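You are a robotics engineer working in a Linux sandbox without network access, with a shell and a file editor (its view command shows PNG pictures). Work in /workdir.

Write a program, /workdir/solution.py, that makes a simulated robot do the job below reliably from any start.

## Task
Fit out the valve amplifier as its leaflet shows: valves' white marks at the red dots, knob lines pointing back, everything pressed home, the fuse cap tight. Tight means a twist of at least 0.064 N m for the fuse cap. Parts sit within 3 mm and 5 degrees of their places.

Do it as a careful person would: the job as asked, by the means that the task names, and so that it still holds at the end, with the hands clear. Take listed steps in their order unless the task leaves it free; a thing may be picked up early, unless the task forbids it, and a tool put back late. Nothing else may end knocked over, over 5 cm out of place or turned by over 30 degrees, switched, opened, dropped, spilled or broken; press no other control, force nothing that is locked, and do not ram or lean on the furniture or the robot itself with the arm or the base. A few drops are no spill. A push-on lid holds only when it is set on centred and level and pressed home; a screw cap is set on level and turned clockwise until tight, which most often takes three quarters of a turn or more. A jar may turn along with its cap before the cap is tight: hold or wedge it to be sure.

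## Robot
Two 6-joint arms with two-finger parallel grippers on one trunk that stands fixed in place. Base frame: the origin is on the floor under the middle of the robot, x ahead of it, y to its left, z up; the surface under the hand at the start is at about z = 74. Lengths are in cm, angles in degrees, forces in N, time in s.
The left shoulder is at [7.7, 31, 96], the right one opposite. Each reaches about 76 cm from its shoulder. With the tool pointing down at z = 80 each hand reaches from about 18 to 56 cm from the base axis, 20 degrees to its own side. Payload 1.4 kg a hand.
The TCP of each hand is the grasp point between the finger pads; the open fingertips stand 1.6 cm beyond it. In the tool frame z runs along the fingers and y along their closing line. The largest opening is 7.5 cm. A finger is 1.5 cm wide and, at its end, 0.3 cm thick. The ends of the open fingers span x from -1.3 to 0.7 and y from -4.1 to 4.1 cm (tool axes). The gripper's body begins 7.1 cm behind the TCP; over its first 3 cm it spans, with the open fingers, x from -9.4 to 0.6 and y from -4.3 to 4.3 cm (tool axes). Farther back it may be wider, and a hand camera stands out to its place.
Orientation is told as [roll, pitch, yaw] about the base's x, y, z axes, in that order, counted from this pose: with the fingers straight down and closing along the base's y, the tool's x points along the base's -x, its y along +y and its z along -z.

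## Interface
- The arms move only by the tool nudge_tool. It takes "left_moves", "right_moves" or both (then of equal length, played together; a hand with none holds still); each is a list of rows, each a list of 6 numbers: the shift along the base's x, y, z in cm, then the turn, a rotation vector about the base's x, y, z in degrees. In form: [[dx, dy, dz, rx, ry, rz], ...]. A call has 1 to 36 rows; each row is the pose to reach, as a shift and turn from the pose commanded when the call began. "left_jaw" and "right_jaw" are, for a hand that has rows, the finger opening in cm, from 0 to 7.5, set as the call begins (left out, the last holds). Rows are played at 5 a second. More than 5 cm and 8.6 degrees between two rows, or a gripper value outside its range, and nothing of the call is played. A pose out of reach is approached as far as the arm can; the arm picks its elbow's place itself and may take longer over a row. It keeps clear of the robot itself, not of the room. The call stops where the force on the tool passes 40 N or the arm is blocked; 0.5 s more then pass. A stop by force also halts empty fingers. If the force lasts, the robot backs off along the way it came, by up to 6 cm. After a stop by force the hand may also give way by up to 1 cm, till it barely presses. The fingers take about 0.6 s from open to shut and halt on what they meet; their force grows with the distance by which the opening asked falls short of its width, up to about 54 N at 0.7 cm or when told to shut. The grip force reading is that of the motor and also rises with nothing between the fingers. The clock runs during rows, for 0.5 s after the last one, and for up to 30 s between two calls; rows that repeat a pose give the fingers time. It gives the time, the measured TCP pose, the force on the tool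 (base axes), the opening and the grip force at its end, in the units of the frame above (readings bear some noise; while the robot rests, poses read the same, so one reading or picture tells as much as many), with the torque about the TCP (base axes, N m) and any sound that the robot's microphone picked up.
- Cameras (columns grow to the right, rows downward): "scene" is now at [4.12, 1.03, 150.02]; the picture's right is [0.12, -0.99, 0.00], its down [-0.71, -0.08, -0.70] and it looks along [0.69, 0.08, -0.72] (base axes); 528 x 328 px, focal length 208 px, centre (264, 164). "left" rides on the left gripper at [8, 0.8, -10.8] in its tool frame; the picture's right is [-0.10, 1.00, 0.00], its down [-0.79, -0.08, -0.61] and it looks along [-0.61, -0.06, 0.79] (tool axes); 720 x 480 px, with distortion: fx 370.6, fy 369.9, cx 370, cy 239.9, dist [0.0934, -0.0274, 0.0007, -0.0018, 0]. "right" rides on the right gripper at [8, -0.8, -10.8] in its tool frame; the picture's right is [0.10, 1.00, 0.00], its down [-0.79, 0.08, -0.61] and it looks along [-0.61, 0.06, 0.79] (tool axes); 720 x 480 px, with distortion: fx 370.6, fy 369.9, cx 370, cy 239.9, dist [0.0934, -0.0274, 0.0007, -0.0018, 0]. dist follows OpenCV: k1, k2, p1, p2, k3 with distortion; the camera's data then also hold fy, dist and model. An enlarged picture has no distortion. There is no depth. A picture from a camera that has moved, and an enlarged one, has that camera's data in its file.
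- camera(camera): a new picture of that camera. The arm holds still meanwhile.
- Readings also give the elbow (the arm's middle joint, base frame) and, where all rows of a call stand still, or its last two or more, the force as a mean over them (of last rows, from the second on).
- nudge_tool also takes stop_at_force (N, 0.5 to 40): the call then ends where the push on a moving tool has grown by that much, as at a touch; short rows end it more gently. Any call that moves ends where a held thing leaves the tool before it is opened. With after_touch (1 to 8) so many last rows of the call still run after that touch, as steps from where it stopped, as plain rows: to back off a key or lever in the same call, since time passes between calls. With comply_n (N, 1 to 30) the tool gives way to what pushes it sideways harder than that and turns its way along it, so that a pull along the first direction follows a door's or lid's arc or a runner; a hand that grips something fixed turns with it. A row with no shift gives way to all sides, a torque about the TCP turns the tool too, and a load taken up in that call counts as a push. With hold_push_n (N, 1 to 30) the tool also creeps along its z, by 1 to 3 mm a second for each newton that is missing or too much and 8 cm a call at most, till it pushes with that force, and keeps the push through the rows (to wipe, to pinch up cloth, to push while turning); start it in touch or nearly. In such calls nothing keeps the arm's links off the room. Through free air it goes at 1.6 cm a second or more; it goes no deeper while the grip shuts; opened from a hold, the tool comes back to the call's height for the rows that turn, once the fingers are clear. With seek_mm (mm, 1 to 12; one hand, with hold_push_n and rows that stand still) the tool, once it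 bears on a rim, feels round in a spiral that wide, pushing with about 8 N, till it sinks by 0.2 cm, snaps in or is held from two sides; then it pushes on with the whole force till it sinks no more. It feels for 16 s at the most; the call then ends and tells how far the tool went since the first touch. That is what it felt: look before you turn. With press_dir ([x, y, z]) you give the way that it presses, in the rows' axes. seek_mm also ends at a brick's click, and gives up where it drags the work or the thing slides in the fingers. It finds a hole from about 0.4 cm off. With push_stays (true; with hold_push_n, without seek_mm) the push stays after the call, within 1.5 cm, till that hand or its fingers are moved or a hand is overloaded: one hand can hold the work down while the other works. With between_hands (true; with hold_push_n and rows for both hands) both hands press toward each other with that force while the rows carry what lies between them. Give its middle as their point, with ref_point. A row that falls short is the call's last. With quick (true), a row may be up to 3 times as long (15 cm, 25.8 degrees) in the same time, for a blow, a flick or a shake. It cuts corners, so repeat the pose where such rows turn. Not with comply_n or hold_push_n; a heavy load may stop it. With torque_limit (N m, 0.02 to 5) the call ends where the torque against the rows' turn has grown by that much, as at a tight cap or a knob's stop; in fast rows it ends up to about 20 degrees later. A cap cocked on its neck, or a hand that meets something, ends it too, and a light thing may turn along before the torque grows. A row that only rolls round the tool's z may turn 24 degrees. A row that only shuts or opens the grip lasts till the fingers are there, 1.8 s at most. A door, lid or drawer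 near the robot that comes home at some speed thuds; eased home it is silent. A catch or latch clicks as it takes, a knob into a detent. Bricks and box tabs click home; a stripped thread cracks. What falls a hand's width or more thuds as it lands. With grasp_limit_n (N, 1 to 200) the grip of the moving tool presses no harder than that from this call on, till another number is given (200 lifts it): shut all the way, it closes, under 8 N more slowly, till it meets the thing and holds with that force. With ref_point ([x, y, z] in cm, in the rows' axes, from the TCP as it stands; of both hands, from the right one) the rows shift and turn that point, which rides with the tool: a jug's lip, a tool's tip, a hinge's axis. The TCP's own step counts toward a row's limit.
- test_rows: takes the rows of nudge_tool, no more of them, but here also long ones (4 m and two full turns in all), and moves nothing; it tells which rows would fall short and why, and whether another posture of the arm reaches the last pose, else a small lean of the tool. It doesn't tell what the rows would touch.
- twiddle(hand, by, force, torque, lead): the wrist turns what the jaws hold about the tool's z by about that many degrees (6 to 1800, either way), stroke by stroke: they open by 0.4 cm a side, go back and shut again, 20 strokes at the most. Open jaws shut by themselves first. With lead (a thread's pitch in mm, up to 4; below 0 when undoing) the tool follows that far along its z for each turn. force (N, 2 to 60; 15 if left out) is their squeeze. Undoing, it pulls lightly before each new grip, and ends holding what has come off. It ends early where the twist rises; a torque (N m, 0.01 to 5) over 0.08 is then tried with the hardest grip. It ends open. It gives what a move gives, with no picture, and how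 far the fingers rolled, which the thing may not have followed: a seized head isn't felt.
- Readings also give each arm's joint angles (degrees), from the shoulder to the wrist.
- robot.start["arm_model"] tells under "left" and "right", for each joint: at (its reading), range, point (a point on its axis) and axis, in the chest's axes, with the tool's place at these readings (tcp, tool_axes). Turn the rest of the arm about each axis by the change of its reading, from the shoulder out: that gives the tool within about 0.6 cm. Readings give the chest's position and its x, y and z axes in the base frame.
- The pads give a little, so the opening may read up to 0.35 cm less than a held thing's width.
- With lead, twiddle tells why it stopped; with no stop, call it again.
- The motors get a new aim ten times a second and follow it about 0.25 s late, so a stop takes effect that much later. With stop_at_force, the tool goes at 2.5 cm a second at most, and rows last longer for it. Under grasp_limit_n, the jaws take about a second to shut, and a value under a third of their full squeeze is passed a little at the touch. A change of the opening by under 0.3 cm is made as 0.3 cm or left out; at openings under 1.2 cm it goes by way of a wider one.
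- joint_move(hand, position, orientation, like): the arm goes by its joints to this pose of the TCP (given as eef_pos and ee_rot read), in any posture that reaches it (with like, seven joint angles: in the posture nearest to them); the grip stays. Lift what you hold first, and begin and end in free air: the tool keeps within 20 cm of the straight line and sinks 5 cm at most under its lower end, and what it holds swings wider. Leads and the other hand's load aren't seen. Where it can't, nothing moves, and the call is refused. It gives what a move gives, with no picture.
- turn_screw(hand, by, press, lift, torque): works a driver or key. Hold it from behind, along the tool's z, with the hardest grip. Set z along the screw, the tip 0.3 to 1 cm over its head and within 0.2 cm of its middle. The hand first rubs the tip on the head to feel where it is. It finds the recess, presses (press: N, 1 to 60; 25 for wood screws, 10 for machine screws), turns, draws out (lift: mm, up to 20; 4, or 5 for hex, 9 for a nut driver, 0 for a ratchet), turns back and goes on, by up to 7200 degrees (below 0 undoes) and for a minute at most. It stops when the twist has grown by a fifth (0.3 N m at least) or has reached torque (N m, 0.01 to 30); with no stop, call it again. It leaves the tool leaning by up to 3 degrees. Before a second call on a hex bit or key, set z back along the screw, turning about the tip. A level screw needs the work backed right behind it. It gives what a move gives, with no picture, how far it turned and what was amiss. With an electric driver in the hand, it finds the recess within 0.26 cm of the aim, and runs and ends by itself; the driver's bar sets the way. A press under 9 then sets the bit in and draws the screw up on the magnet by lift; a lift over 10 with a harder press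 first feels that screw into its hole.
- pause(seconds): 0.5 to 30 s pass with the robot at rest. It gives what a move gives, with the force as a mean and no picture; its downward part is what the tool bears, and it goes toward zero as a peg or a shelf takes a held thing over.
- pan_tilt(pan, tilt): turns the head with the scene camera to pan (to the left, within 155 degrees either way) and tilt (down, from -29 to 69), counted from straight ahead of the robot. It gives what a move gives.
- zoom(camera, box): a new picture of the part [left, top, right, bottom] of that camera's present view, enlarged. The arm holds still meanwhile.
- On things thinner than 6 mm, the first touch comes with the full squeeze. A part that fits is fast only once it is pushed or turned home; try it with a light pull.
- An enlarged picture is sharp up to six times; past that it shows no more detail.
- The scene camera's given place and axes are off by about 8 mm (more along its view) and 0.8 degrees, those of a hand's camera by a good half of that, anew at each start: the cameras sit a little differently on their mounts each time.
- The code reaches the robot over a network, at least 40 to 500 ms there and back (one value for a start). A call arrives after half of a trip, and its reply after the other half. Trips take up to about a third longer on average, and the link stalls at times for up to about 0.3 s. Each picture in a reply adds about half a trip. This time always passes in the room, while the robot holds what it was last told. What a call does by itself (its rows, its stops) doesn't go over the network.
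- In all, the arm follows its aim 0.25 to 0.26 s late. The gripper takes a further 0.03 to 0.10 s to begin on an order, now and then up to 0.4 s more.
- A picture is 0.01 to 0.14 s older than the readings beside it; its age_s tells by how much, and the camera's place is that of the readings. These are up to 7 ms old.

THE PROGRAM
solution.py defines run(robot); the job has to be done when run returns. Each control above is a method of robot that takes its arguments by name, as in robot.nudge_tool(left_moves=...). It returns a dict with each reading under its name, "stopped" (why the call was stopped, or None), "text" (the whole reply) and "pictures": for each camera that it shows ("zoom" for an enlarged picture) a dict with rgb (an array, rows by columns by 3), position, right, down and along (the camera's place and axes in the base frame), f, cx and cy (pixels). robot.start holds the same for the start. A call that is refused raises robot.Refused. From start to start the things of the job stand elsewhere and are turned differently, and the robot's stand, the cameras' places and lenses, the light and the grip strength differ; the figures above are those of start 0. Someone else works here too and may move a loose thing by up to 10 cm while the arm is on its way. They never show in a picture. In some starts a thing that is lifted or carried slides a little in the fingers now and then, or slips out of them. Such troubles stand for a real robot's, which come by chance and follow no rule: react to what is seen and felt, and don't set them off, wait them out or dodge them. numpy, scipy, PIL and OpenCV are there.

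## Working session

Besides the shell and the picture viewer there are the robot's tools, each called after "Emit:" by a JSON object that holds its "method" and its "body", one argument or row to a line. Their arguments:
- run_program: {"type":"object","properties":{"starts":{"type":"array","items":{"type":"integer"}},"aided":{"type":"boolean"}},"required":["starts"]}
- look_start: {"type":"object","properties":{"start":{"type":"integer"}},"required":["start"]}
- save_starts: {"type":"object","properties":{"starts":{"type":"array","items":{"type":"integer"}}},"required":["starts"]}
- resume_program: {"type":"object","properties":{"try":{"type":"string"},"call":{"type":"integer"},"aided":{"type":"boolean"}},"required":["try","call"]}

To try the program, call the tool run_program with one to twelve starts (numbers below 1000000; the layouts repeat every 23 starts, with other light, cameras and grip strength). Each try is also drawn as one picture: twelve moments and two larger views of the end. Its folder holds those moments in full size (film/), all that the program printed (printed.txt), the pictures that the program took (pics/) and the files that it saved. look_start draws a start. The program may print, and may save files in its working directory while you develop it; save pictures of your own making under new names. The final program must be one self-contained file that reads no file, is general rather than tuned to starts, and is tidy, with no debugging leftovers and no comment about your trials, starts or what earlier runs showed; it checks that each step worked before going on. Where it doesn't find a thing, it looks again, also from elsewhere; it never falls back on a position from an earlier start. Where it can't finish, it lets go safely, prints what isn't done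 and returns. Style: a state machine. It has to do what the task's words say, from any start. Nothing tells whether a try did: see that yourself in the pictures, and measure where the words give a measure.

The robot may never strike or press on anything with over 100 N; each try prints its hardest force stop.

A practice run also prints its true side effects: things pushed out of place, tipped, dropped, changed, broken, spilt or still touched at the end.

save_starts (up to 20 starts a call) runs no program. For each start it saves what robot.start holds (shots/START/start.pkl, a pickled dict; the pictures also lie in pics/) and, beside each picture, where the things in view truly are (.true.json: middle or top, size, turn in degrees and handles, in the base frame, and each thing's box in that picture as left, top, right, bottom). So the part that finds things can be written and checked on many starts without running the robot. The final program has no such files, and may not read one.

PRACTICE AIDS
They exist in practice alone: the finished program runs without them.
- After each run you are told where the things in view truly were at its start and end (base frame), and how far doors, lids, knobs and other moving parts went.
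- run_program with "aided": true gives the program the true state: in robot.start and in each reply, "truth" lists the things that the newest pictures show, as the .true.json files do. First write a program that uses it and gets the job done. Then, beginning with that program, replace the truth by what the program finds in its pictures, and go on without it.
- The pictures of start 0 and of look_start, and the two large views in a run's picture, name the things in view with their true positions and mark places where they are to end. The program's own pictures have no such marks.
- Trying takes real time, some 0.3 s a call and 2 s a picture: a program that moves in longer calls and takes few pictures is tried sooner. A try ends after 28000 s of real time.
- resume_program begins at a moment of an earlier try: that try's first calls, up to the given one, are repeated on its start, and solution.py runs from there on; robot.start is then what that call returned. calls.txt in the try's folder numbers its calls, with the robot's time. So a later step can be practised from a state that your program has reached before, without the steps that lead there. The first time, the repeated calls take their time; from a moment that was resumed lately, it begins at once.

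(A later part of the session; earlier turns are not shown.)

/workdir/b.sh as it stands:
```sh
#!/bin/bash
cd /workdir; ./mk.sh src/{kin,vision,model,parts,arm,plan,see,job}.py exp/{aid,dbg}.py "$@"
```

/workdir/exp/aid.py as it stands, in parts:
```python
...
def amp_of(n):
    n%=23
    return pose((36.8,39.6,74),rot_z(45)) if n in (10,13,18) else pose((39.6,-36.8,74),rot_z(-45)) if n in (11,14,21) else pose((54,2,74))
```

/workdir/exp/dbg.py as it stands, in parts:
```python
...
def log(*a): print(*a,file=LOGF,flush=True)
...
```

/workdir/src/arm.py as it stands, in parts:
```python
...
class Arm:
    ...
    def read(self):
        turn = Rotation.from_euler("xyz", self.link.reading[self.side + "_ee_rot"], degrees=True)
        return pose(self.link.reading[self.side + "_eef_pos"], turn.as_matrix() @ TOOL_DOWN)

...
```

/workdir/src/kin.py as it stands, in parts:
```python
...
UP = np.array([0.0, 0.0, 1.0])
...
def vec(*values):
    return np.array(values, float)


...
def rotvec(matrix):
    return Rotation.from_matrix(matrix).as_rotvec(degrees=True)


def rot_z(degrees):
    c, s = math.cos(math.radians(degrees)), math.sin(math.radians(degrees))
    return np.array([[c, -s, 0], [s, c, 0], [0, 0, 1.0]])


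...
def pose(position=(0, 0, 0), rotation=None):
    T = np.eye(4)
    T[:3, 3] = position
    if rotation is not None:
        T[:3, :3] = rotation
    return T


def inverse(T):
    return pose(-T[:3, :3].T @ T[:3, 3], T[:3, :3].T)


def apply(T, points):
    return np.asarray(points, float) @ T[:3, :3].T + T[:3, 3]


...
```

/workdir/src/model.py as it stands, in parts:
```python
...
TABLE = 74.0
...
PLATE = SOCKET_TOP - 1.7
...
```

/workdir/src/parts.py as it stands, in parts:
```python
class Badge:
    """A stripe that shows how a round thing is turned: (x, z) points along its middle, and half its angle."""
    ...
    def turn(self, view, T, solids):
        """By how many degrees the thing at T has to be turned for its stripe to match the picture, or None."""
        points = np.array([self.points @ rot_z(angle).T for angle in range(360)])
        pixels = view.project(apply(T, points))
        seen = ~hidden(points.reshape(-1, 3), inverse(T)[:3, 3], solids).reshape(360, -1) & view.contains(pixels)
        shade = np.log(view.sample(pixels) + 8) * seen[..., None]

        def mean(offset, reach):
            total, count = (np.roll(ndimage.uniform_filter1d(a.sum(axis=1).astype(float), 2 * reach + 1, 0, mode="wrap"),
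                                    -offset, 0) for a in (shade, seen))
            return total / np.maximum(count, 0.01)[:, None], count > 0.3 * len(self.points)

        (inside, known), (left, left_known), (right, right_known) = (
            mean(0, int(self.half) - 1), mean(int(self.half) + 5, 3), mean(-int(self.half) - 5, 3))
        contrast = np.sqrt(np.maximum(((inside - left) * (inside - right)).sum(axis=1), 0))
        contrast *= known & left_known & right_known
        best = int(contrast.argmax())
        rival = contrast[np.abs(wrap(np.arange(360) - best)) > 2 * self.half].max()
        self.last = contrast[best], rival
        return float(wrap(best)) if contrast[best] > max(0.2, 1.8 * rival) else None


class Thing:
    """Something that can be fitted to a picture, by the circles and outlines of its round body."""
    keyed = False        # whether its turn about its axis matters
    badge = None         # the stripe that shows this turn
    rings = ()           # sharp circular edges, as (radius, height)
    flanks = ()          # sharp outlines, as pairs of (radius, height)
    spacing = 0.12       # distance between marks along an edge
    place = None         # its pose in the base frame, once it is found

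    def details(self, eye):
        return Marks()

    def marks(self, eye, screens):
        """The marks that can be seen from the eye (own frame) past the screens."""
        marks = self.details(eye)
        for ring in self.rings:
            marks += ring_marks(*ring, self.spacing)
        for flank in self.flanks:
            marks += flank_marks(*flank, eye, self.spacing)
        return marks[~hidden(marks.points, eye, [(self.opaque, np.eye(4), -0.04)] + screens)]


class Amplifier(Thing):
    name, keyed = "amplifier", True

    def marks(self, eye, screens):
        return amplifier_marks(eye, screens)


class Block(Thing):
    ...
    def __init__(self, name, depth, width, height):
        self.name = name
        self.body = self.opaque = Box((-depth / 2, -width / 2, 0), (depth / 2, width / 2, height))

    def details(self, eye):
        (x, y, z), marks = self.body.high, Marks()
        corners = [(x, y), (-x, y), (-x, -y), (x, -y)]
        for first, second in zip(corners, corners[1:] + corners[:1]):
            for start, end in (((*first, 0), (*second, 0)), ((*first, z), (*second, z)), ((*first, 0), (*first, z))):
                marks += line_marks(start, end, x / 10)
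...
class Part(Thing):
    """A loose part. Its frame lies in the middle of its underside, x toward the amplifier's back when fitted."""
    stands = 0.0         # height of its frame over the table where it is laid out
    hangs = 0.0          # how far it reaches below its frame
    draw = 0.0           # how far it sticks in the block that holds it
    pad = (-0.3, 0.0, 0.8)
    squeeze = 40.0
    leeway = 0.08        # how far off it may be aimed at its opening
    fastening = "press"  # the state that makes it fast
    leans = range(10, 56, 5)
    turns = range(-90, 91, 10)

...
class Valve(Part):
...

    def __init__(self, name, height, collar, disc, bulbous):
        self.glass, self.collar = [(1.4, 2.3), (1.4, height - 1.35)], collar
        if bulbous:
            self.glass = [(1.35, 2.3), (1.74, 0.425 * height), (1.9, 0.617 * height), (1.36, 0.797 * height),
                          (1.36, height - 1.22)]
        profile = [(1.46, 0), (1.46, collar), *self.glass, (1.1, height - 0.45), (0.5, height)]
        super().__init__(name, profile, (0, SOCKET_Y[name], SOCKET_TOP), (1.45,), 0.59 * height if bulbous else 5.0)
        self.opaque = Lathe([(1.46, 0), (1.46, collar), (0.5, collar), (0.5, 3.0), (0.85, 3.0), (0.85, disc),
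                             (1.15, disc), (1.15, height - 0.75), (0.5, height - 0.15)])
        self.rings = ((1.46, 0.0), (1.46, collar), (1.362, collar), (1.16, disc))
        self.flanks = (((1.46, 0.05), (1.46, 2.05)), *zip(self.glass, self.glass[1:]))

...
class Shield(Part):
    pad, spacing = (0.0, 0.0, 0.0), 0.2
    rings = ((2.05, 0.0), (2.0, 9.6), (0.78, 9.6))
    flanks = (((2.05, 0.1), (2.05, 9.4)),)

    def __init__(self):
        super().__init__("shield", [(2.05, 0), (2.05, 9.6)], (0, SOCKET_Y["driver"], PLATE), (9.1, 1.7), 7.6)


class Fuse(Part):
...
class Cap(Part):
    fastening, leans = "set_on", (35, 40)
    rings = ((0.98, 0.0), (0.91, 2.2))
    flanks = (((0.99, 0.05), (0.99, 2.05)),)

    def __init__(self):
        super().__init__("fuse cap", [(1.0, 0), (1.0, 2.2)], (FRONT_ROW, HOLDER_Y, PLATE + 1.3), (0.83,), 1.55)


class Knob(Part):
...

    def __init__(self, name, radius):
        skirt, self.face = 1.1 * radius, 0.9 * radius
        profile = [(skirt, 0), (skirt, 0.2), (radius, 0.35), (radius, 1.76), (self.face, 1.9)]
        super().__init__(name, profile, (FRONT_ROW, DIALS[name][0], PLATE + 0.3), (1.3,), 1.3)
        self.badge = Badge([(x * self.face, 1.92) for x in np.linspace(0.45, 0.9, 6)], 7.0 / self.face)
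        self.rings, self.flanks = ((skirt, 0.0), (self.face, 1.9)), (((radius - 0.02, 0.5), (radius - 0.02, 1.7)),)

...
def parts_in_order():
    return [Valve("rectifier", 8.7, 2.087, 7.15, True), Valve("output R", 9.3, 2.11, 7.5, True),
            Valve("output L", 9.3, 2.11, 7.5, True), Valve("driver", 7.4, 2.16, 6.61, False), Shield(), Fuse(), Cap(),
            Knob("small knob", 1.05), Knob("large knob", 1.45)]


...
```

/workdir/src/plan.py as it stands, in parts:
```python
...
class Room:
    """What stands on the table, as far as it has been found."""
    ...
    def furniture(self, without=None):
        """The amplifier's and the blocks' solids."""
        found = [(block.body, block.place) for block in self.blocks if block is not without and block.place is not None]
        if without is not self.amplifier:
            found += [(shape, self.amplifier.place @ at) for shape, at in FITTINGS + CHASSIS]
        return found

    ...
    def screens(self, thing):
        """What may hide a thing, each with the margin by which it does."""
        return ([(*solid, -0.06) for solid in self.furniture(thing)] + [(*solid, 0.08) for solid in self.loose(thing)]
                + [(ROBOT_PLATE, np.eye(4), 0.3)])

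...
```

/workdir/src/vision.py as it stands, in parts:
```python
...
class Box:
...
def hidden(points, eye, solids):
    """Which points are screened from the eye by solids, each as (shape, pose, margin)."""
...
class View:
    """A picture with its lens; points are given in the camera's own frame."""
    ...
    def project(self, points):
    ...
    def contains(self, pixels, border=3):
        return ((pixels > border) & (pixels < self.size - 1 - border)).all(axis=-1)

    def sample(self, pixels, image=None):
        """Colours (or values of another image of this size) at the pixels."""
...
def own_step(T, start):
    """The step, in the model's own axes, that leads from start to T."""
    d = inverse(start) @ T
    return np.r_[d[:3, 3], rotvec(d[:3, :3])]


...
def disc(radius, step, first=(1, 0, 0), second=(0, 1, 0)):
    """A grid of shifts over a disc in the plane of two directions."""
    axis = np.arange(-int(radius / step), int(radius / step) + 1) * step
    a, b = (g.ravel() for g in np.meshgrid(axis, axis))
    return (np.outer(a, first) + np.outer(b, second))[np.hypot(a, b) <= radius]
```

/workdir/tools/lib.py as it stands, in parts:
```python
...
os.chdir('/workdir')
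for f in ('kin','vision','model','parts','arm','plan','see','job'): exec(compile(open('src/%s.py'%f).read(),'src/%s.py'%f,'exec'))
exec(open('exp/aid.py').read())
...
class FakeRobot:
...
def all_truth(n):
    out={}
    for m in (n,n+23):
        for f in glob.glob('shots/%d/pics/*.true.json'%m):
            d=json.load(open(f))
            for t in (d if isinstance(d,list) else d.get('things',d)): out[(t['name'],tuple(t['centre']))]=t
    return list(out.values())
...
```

View /workdir/view/a.png

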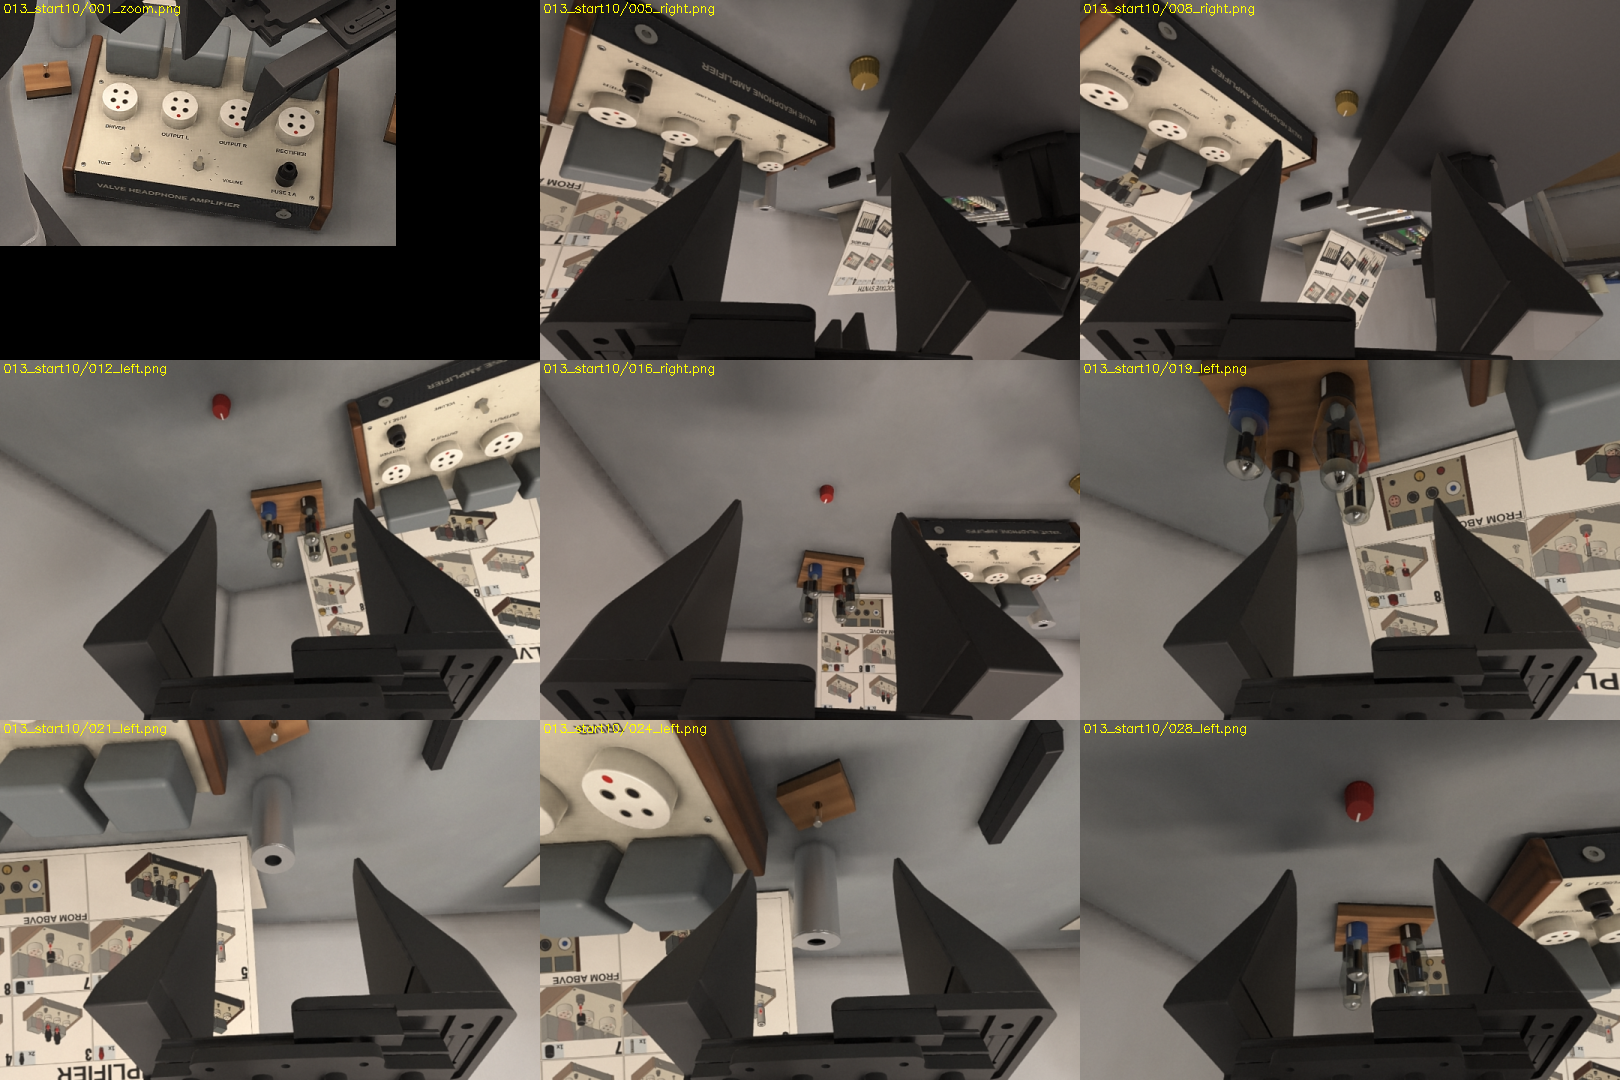

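```bash
cd /workdir
python3 - <<'E'
exec(open('tools/lib.py').read())
for n in list(range(24))+[33,34]:
    s=FakeRobot(n).start; p=s['pictures']['scene']
    t=[t for t in all_truth(n%23) if t['name']=='valve amplifier']
    print(n,s['head pan, tilt'],np.round(p['position'],1),round(p['f']),p['rgb'].shape,p.get('dist'),s['chest position'],t[0]['centre'] if t else None,t[0]['yaw'] if t else None)
E
sed -n 1,60p tools/shape.py | grep -n "def " ; cat tools/fit.py
```

```text
0 [6.7, 45.9] [  4.1   1.  150. ] 208 (328, 528, 3) None [0.02, -0.01, 96.0] None None
1 [14.4, 60.0] [  2.4   1.8 148. ] 201 (328, 528, 3) None [-0.0, -0.01, 96.0] None None
2 [11.0, 58.5] [  2.9   1.4 147.9] 261 (328, 528, 3) None [-0.0, 0.01, 96.02] None None
3 [-18.6, 65.2] [  1.5  -2.1 147.4] 198 (328, 528, 3) None [0.0, -0.01, 96.0] None None
4 [-4.0, 57.4] [  2.9  -0.5 148.4] 223 (328, 528, 3) None [0.0, 0.0, 96.01] None None
5 [-0.5, 56.6] [  3.   -0.1 148.5] 204 (328, 528, 3) None [-0.02, -0.01, 96.01] None None
6 [11.7, 66.9] [  1.5   1.3 147.2] 210 (328, 528, 3) None [0.03, -0.01, 96.0] None None
7 [8.9, 55.1] [  3.1   1.2 148.7] 258 (328, 528, 3) None [-0.0, 0.02, 96.0] None None
8 [-11.9, 61.5] [  2.2  -1.4 147.9] 248 (328, 528, 3) None [0.01, 0.01, 95.99] [54.0, 2.0, 79.7] -90.0
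9 [-7.0, 50.7] [  3.6  -1.  149.3] 264 (328, 528, 3) None [-0.02, 0.01, 96.01] None None
10 [54.7, 63.9] [ -0.8   5.4 147.6] 210 (328, 528, 3) None [-0.01, -0.02, 95.98] [36.8, 39.6, 79.7] -45.0
11 [-58.5, 64.9] [ -1.2  -5.6 147.5] 199 (328, 528, 3) None [-0.0, 0.01, 96.0] [39.6, -36.8, 79.7] -135.0
12 [-10.8, 63.0] [  2.1  -1.3 147.7] 231 (328, 528, 3) None [0.02, -0.0, 96.0] None None
13 [33.2, 57.0] [  1.7   4.2 148.4] 223 (328, 528, 3) None [-0.0, 0.01, 95.99] [36.8, 39.6, 79.7] -45.0
14 [-38.4, 47.8] [  2.1  -5.4 149.7] 243 (328, 528, 3) None [-0.02, 0.01, 96.0] [39.6, -36.8, 79.7] -135.0
15 [-3.0, 63.5] [  2.1  -0.4 147.6] 197 (328, 528, 3) None [-0.0, 0.01, 96.01] None None
16 [-8.1, 48.8] [  3.8  -1.2 149.6] 229 (328, 528, 3) None [0.01, 0.0, 96.01] None None
17 [-4.4, 62.1] [  2.3  -0.5 147.8] 216 (328, 528, 3) None [-0.0, -0.01, 96.01] None None
18 [41.6, 57.4] [  1.    5.  148.4] 230 (328, 528, 3) None [-0.0, -0.0, 96.0] [36.8, 39.6, 79.7] -45.0
19 [-12.4, 59.3] [  2.5  -1.6 148.1] 208 (328, 528, 3) None [0.0, 0.01, 95.99] [54.0, 2.0, 79.7] -90.0
20 [4.8, 50.1] [  3.8   0.7 149.3] 207 (328, 528, 3) None [0.0, -0.0, 96.01] None None
21 [-50.5, 57.0] [  0.2  -5.8 148.4] 256 (328, 528, 3) None [-0.0, 0.0, 96.0] [39.6, -36.8, 79.7] -135.0
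22 [-5.6, 58.2] [  2.8  -0.7 148.3] 225 (328, 528, 3) None [-0.01, 0.0, 96.01] [54.0, 2.0, 79.7] -90.0
23 [7.7, 60.8] [  2.4   1.  148. ] 268 (328, 528, 3) None [-0.0, -0.01, 96.01] None None
33 [29.7, 48.6] [  2.8   4.2 149.6] 214 (328, 528, 3) None [0.0, 0.0, 96.0] [36.8, 39.6, 79.7] -45.0
34 [-61.2, 49.1] [ -0.5  -7.4 149.6] 220 (328, 528, 3) None [-0.0, 0.01, 95.99] [39.6, -36.8, 79.7] -135.0
4:def draw(view,T,marks,crop=None,scale=1,gamma=0.7,size=None):
17:def tile(ims,cols):
22:def shape_fit(obs,fn,g0,sig,reaches=(.3,.2,.1,.06,.04,.03,.03),free_pose=None,ties=None):
exec(open('/workdir/tools/lib.py').read())
# usage: fit.py run n... : draws the kept fits whose last picture is call n
run=find_run(sys.argv[1]); ims=[]; want=[int(a) for a in sys.argv[2:] if a.isdigit()]; names=[a for a in sys.argv[2:] if not a.isdigit()]
for k in kept(run):
    if 'ns' in k and (k['ns'][-1] in want or not want) and (not names or any(n in k['name'] for n in names)) and k['count']>0:
        j=job_of(k); arm=j.arms[k['side']=='right']; thing=[t for t in [j.room.amplifier]+j.room.parts+j.room.blocks if t.name==k['name']][0]
        v=views_of(run,k)[-1]; m=marks_past(thing,k['T'],arm,j.room)(k['T'])
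        im=draw(v,k['T'],visible_marks(v,k['T'],m),crop=45,size=(440,360)); cv2.putText(im,'%d %s %.2f'%(k['ns'][-1],k['name'],k['support']),(3,12),0,.45,(255,255,0),1); ims.append(im)
show('a',tile(ims[:16],min(len(ims),3 if len(ims)<10 else 4)))
```

```bash
cd /workdir && cat runs/013_start10/pics/001_zoom.json; echo; cat runs/013_start10/pics/000_scene.json; python3 - <<'E'
import re
p='src/parts.py'; s=open(p).read()
s=s.replace("        self.last = contrast[best], rival\n","").replace("max(0.2, 1.8 * rival)","max(0.2, 1.5 * rival)")
s=s.replace('''class Thing:
''','''class Swatch:
    """Points of a thing that have one colour, and points round them that have not."""

    def __init__(self, colour, inside, outside):
        self.colour, self.points = colour, np.r_[inside, outside]
        self.weights = np.r_[np.full(len(inside), 1 / len(inside)), np.full(len(outside), -1 / len(outside))]


def circle(radius, height, count=12):
    angle = np.linspace(0, 2 * np.pi, count, endpoint=False)
    return np.c_[radius * np.cos(angle), radius * np.sin(angle), np.full(count, height)]


def lattice(xs, ys, height):
    return np.array([(x, y, height) for x in xs for y in ys], float)


class Thing:
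''')
s=s.replace('''    place = None         # its pose''','''    swatches = ()        # its colours, by which it is told from afar
    grain = 0.3          # step of a search for these colours
    yaws = (0,)          # turns that this search tries
    stands = 0.0         # height of its frame over the table where it is laid out
    place = None         # its pose''')
s=s.replace('''    stands = 0.0         # height of its frame over the table where it is laid out
    hangs''','''    hangs''')
s=s.replace('''    name, keyed = "amplifier", True
''','''    name, keyed, grain, yaws = "amplifier", True, 1.2, range(-90, 91, 10)
    body = Box((-8.7, -13.2, 0), (8.7, 13.2, PLATE))
    swatches = (Swatch(BRIGHT, lattice((-7, -4, -1, 2), range(-10, 11, 4), PLATE),
                       np.r_[lattice((-10.5, 6.5), range(-10, 11, 4), PLATE), lattice((-6, -2, 2), (-14, 14), PLATE)]),
                Swatch(DARK, lattice((-8.5,), range(-10, 11, 2), PLATE / 2), lattice((-6.5, -11.5), range(-10, 11, 4), 2.5)))
''')
s=s.replace('''        self.body = self.opaque = Box((-depth / 2, -width / 2, 0), (depth / 2, width / 2, height))
''','''        self.body = self.opaque = Box((-depth / 2, -width / 2, 0), (depth / 2, width / 2, height))
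        self.grain, self.yaws = depth / 16 + 0.1, range(-45, 45, 10) if depth == width else range(-90, 90, 15)
        shares = np.linspace(-0.5, 0.5, 5)
        rim = np.r_[lattice(shares, (-0.5, 0.5), 0), lattice((-0.5, 0.5), shares[1:-1], 0)]
        self.swatches = (Swatch(WOOD, rim * (depth - 1.4, width - 1.4, 0) + UP * height,
                                rim * (depth + 3, width + 3, 0) + UP * height / 2),)
''')
s=s.replace('''    flanks = (((2.05, 0.1), (2.05, 9.4)),)
''','''    flanks = (((2.05, 0.1), (2.05, 9.4)),)
    swatches = (Swatch(DARK, circle(0.3, 9.6, 4), circle(1.4, 9.6)),)
''')
s=s.replace('''    flanks = (((0.99, 0.05), (0.99, 2.05)),)
''','''    flanks = (((0.99, 0.05), (0.99, 2.05)),)
    swatches = (Swatch(DARK, circle(0.65, 1.1, 8), circle(2.4, 1.1)),)
''')
s=s.replace('''    def __init__(self, name, radius):''','''    def __init__(self, name, radius, colour):''')
s=s.replace('''        self.badge = Badge([(x''','''        self.swatches = (Swatch(colour, circle(0.65 * radius, 1.0, 8), circle(radius + 1.4, 1.0)),)
        self.badge = Badge([(x''')
s=s.replace('Knob("small knob", 1.05), Knob("large knob", 1.45)','Knob("small knob", 1.05, RED), Knob("large knob", 1.45, GOLD)')
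s=s.replace('''    def __init__(self, name, height, collar, disc, bulbous):
        self.glass, self.collar = [(1.4, 2.3), (1.4, height - 1.35)], collar
''','''    def __init__(self, name, colour, height, collar, disc, bulbous):
        self.glass, self.collar = [(1.4, 2.3), (1.4, height - 1.35)], collar
        self.swatches = (Swatch(colour, circle(1.0, 1.1, 8), circle(3.0, 1.1)),)
''')
s=s.replace('''    return [Valve("rectifier", 8.7, 2.087, 7.15, True), Valve("output R", 9.3, 2.11, 7.5, True),
            Valve("output L", 9.3, 2.11, 7.5, True), Valve("driver", 7.4, 2.16, 6.61, False), Shield(), Fuse(), Cap(),
            Knob(''','''    return [Valve("rectifier", RED, 8.7, 2.087, 7.15, True), Valve("output R", DARK, 9.3, 2.11, 7.5, True),
            Valve("output L", DARK, 9.3, 2.11, 7.5, True), Valve("driver", BLUE, 7.4, 2.16, 6.61, False),
            Shield(), Fuse(), Cap(), Knob(''')
s="RED, GOLD, WOOD, BLUE, DARK, BRIGHT = range(6)\n\n\n"+s
open(p,'w').write(s)
p='src/plan.py'; s=open(p).read()
s=s.replace("        if without is not self.amplifier:\n","        if without is not self.amplifier and self.amplifier.place is not None:\n")
open(p,'w').write(s)
E
cat > src/find.py <<'E'
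# ------------------------------------------------------ finding things from afar

def ramp(values, low, high):
    return np.clip((values - low) / (high - low), 0, 1)


class Outlook:
    """A picture with the place of its camera, in which things are looked for by their colours and then their edges."""

    def __init__(self, view, camera, room, hand=()):
        self.view, self.camera, self.room, self.hand = view, camera, room, list(hand)
        self.eye, self.back = camera[:3, 3], inverse(camera)
        table = self.eye * (1, 1, 0) + UP * TABLE + disc(100, 2.0)
        table = table[self.shows(table) & (table[:, 0] > 0)]
        free = table[~hidden(table, self.eye, room.screens(None) + self.hand)]
        grey = np.median(view.sample(self.pixels(free)) if len(free) > 20 else view.rgb.reshape(-1, 3), axis=0)
        shade = np.log((cv2.GaussianBlur(view.rgb, (0, 0), 0.8) + 6) / (grey + 6))
        red, blue, light = shade[..., 0] - shade[..., 1], shade[..., 2] - shade[..., 1], shade.max(axis=2)
        warm = ramp(red - blue, 0.25, 0.45) * ramp(-blue - 0.3 * red, -0.05, 0.1)
        yellow = ramp(-blue - 1.5 * red, 0.0, 0.15)
        self.colours = [ramp(red + 0.8 * blue, 0.25, 0.5) * ramp(red, 0.3, 0.5), warm * yellow, warm * (1 - yellow),
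                        ramp(blue - red, 0.25, 0.5), ramp(-light, 0.35, 0.65), ramp(light, 0.15, 0.35)]

    def pixels(self, points):
        return self.view.project(apply(self.back, points))

    def shows(self, points):
        return self.view.contains(self.pixels(points)) & (apply(self.back, points)[..., 2] > 5)

    def likeness(self, thing, points, yaw):
        """How well the picture has the thing's colours if it stands at each of the points."""
        return np.mean([self.view.sample(self.pixels(points[:, None] + swatch.points @ rot_z(yaw).T),
                                         self.colours[swatch.colour]) @ swatch.weights for swatch in thing.swatches], axis=0)

    def candidates(self, thing, centre, radius, facing, keep):
        """The poses within the radius of the centre at which the picture has the thing's colours, the best first."""
        points = centre * (1, 1, 0) + UP * (TABLE + thing.stands) + disc(radius, thing.grain)
        tell = thing.swatches[0].points.mean(axis=0)[2] * UP
        points = points[self.shows(points + tell)]
        if not len(points):
            return []
        scores = np.array([self.likeness(thing, points, facing + yaw) for yaw in thing.yaws])
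        yaws, score = facing + np.array(thing.yaws)[scores.argmax(axis=0)], scores.max(axis=0)
        good = np.flatnonzero(score > 0.3)
        good = good[~hidden(points[good] + tell, self.eye, self.room.screens(thing) + self.hand)]
        found = []
        while len(good) and len(found) < keep:
            best = good[score[good].argmax()]
            found.append(pose(points[best], rot_z(yaws[best])))
            good = good[np.linalg.norm(points[good] - points[best], axis=1) > 6 * thing.grain]
        return found
E
sed -i "s/'arm','plan','see','job'/'arm','plan','see','find','job'/" tools/lib.py; sed -i 's/see,job/see,find,job/' b.sh
cat > /tmp/t.py <<'E'
exec(open('/workdir/tools/lib.py').read())
for n in list(range(24))+[33,34]:
    s=FakeRobot(n).start; v=View(s['pictures']['scene']); room=Room(); t=time.time()
    o=Outlook(v,v.pose,room); pan=s['head pan, tilt'][0]
    c=o.candidates(room.amplifier,rot_z(pan)@vec(55,0,0),45,pan,3)
    print(n,[ (np.round(own_step(T,amp_of(n))[[0,1,5]],1).tolist(),round(float(o.likeness(room.amplifier,T[None,:3,3],rotvec(T[:3,:3])[2])[0]),2)) for T in c],'%.1f'%(time.time()-t))
E
python3 /tmp/t.py
```

```text
{"position": [-0.75, 5.45, 147.58], "right": [0.8163, -0.5777, 0.0], "down": [-0.5186, -0.7329, -0.4404], "along": [0.2544, 0.3595, -0.8978], "f": 1061.7, "cx": 130.5, "cy": 339.0, "age_s": 0.108}
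{"position": [-0.75, 5.45, 147.58], "right": [0.8163, -0.5777, 0.0], "down": [-0.5186, -0.7329, -0.4404], "along": [0.2544, 0.3595, -0.8978], "f": 209.9, "cx": 264.0, "cy": 164.0, "age_s": 0.133}0 [([-1.8, 0.8, -3.3], 0.86), ([-0.6, 8.0, -3.3], 0.58), ([-1.8, -8.8, -3.3], 0.57)] 0.3
1 [([0.5, -1.5, -5.6], 0.94), ([0.5, 6.9, 4.4], 0.61), ([0.5, -9.9, 4.4], 0.49)] 0.3
2 [([1.2, -2.3, 1.0], 0.94), ([2.4, 6.1, 1.0], 0.62), ([2.4, -9.5, 1.0], 0.59)] 0.2
3 [([-0.7, -0.3, 1.4], 0.97), ([-0.7, -8.7, 1.4], 0.58), ([-0.7, 8.1, 1.4], 0.55)] 0.3
4 [([-0.3, 0.2, -4.0], 0.95), ([-0.3, 8.6, -4.0], 0.61), ([-0.3, -8.2, -4.0], 0.58)] 0.3
5 [([-1.4, -1.3, -0.5], 0.97), ([-1.4, 7.1, -0.5], 0.6), ([-1.4, -9.7, -0.5], 0.6)] 0.3
6 [([-0.1, -0.4, 1.7], 0.95), ([-0.1, 9.2, 1.7], 0.58), ([-2.5, 39.2, 91.7], 0.57)] 0.3
7 [([0.3, -0.7, -1.1], 0.96), ([1.5, -7.9, -1.1], 0.6), ([1.5, 6.5, -1.1], 0.59)] 0.3
8 [([1.0, -1.3, -1.9], 0.95), ([1.0, -8.5, -1.9], 0.62), ([1.0, 7.1, -1.9], 0.59)] 0.3
9 [([1.8, -1.5, 3.0], 0.91), ([0.6, 5.7, 3.0], 0.65), ([1.8, -9.9, 3.0], 0.55)] 0.3
10 [([0.2, 0.5, -0.3], 0.88), ([0.2, 9.0, -0.3], 0.67), ([0.2, -8.0, -0.3], 0.54)] 0.3
11 [([0.3, 1.3, -3.5], 0.77), ([-0.5, 10.6, 6.5], 0.57), ([18.1, -8.0, -53.5], 0.45)] 0.3
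12 [([-1.2, -0.3, -0.8], 0.96), ([-1.2, 8.1, -0.8], 0.6), ([-1.2, -8.7, -0.8], 0.6)] 0.3
13 [([-0.2, -1.3, -1.8], 0.92), ([0.7, 6.3, -1.8], 0.62), ([0.7, -9.0, -1.8], 0.52)] 0.3
14 [([0.6, -0.7, -3.4], 0.86), ([1.5, 6.9, -3.4], 0.58), ([1.5, -8.4, -3.4], 0.57)] 0.3
15 [([0.9, -0.1, -3.0], 0.96), ([0.9, 7.1, 7.0], 0.62), ([0.9, -8.5, -3.0], 0.57)] 0.2
16 [([-0.7, 1.1, 1.9], 0.92), ([-0.7, 9.5, 1.9], 0.6), ([0.5, -6.1, 1.9], 0.59)] 0.3
17 [([0.8, -1.4, -4.4], 0.82), ([0.8, 5.8, -4.4], 0.59), ([0.8, -11.0, -4.4], 0.56)] 0.3
18 [([0.9, -0.2, -3.4], 0.89), ([0.9, 8.3, -3.4], 0.59), ([30.6, 12.6, 36.6], 0.52)] 0.3
19 [([0.9, -1.8, -2.4], 0.74), ([0.9, -9.0, 7.6], 0.64), ([0.9, 6.6, -2.4], 0.39)] 0.2
20 [([-0.4, 0.2, -5.2], 0.89), ([-0.4, 8.6, 4.8], 0.57), ([-0.4, -8.2, -5.2], 0.56)] 0.3
21 [([-0.1, -1.3, 4.5], 0.83), ([-0.1, -9.8, -5.5], 0.55), ([-0.1, 7.2, -5.5], 0.49)] 0.3
22 [([0.7, -9.8, 4.4], 0.73), ([0.7, -1.4, 4.4], 0.69), ([-8.9, -6.2, -95.6], 0.51)] 0.3
23 [([-1.9, -0.6, -2.3], 0.96), ([-1.9, 7.8, -2.3], 0.59), ([-1.9, -9.0, -2.3], 0.58)] 0.2
33 [([-1.8, 1.3, 4.7], 0.89), ([-1.8, 9.8, 4.7], 0.55), ([-1.0, -6.3, 4.7], 0.51)] 0.3
34 [([0.5, -0.4, 3.8], 0.79), ([29.3, 8.1, 73.8], 0.49), ([0.5, -8.8, -6.2], 0.49)] 0.3
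```

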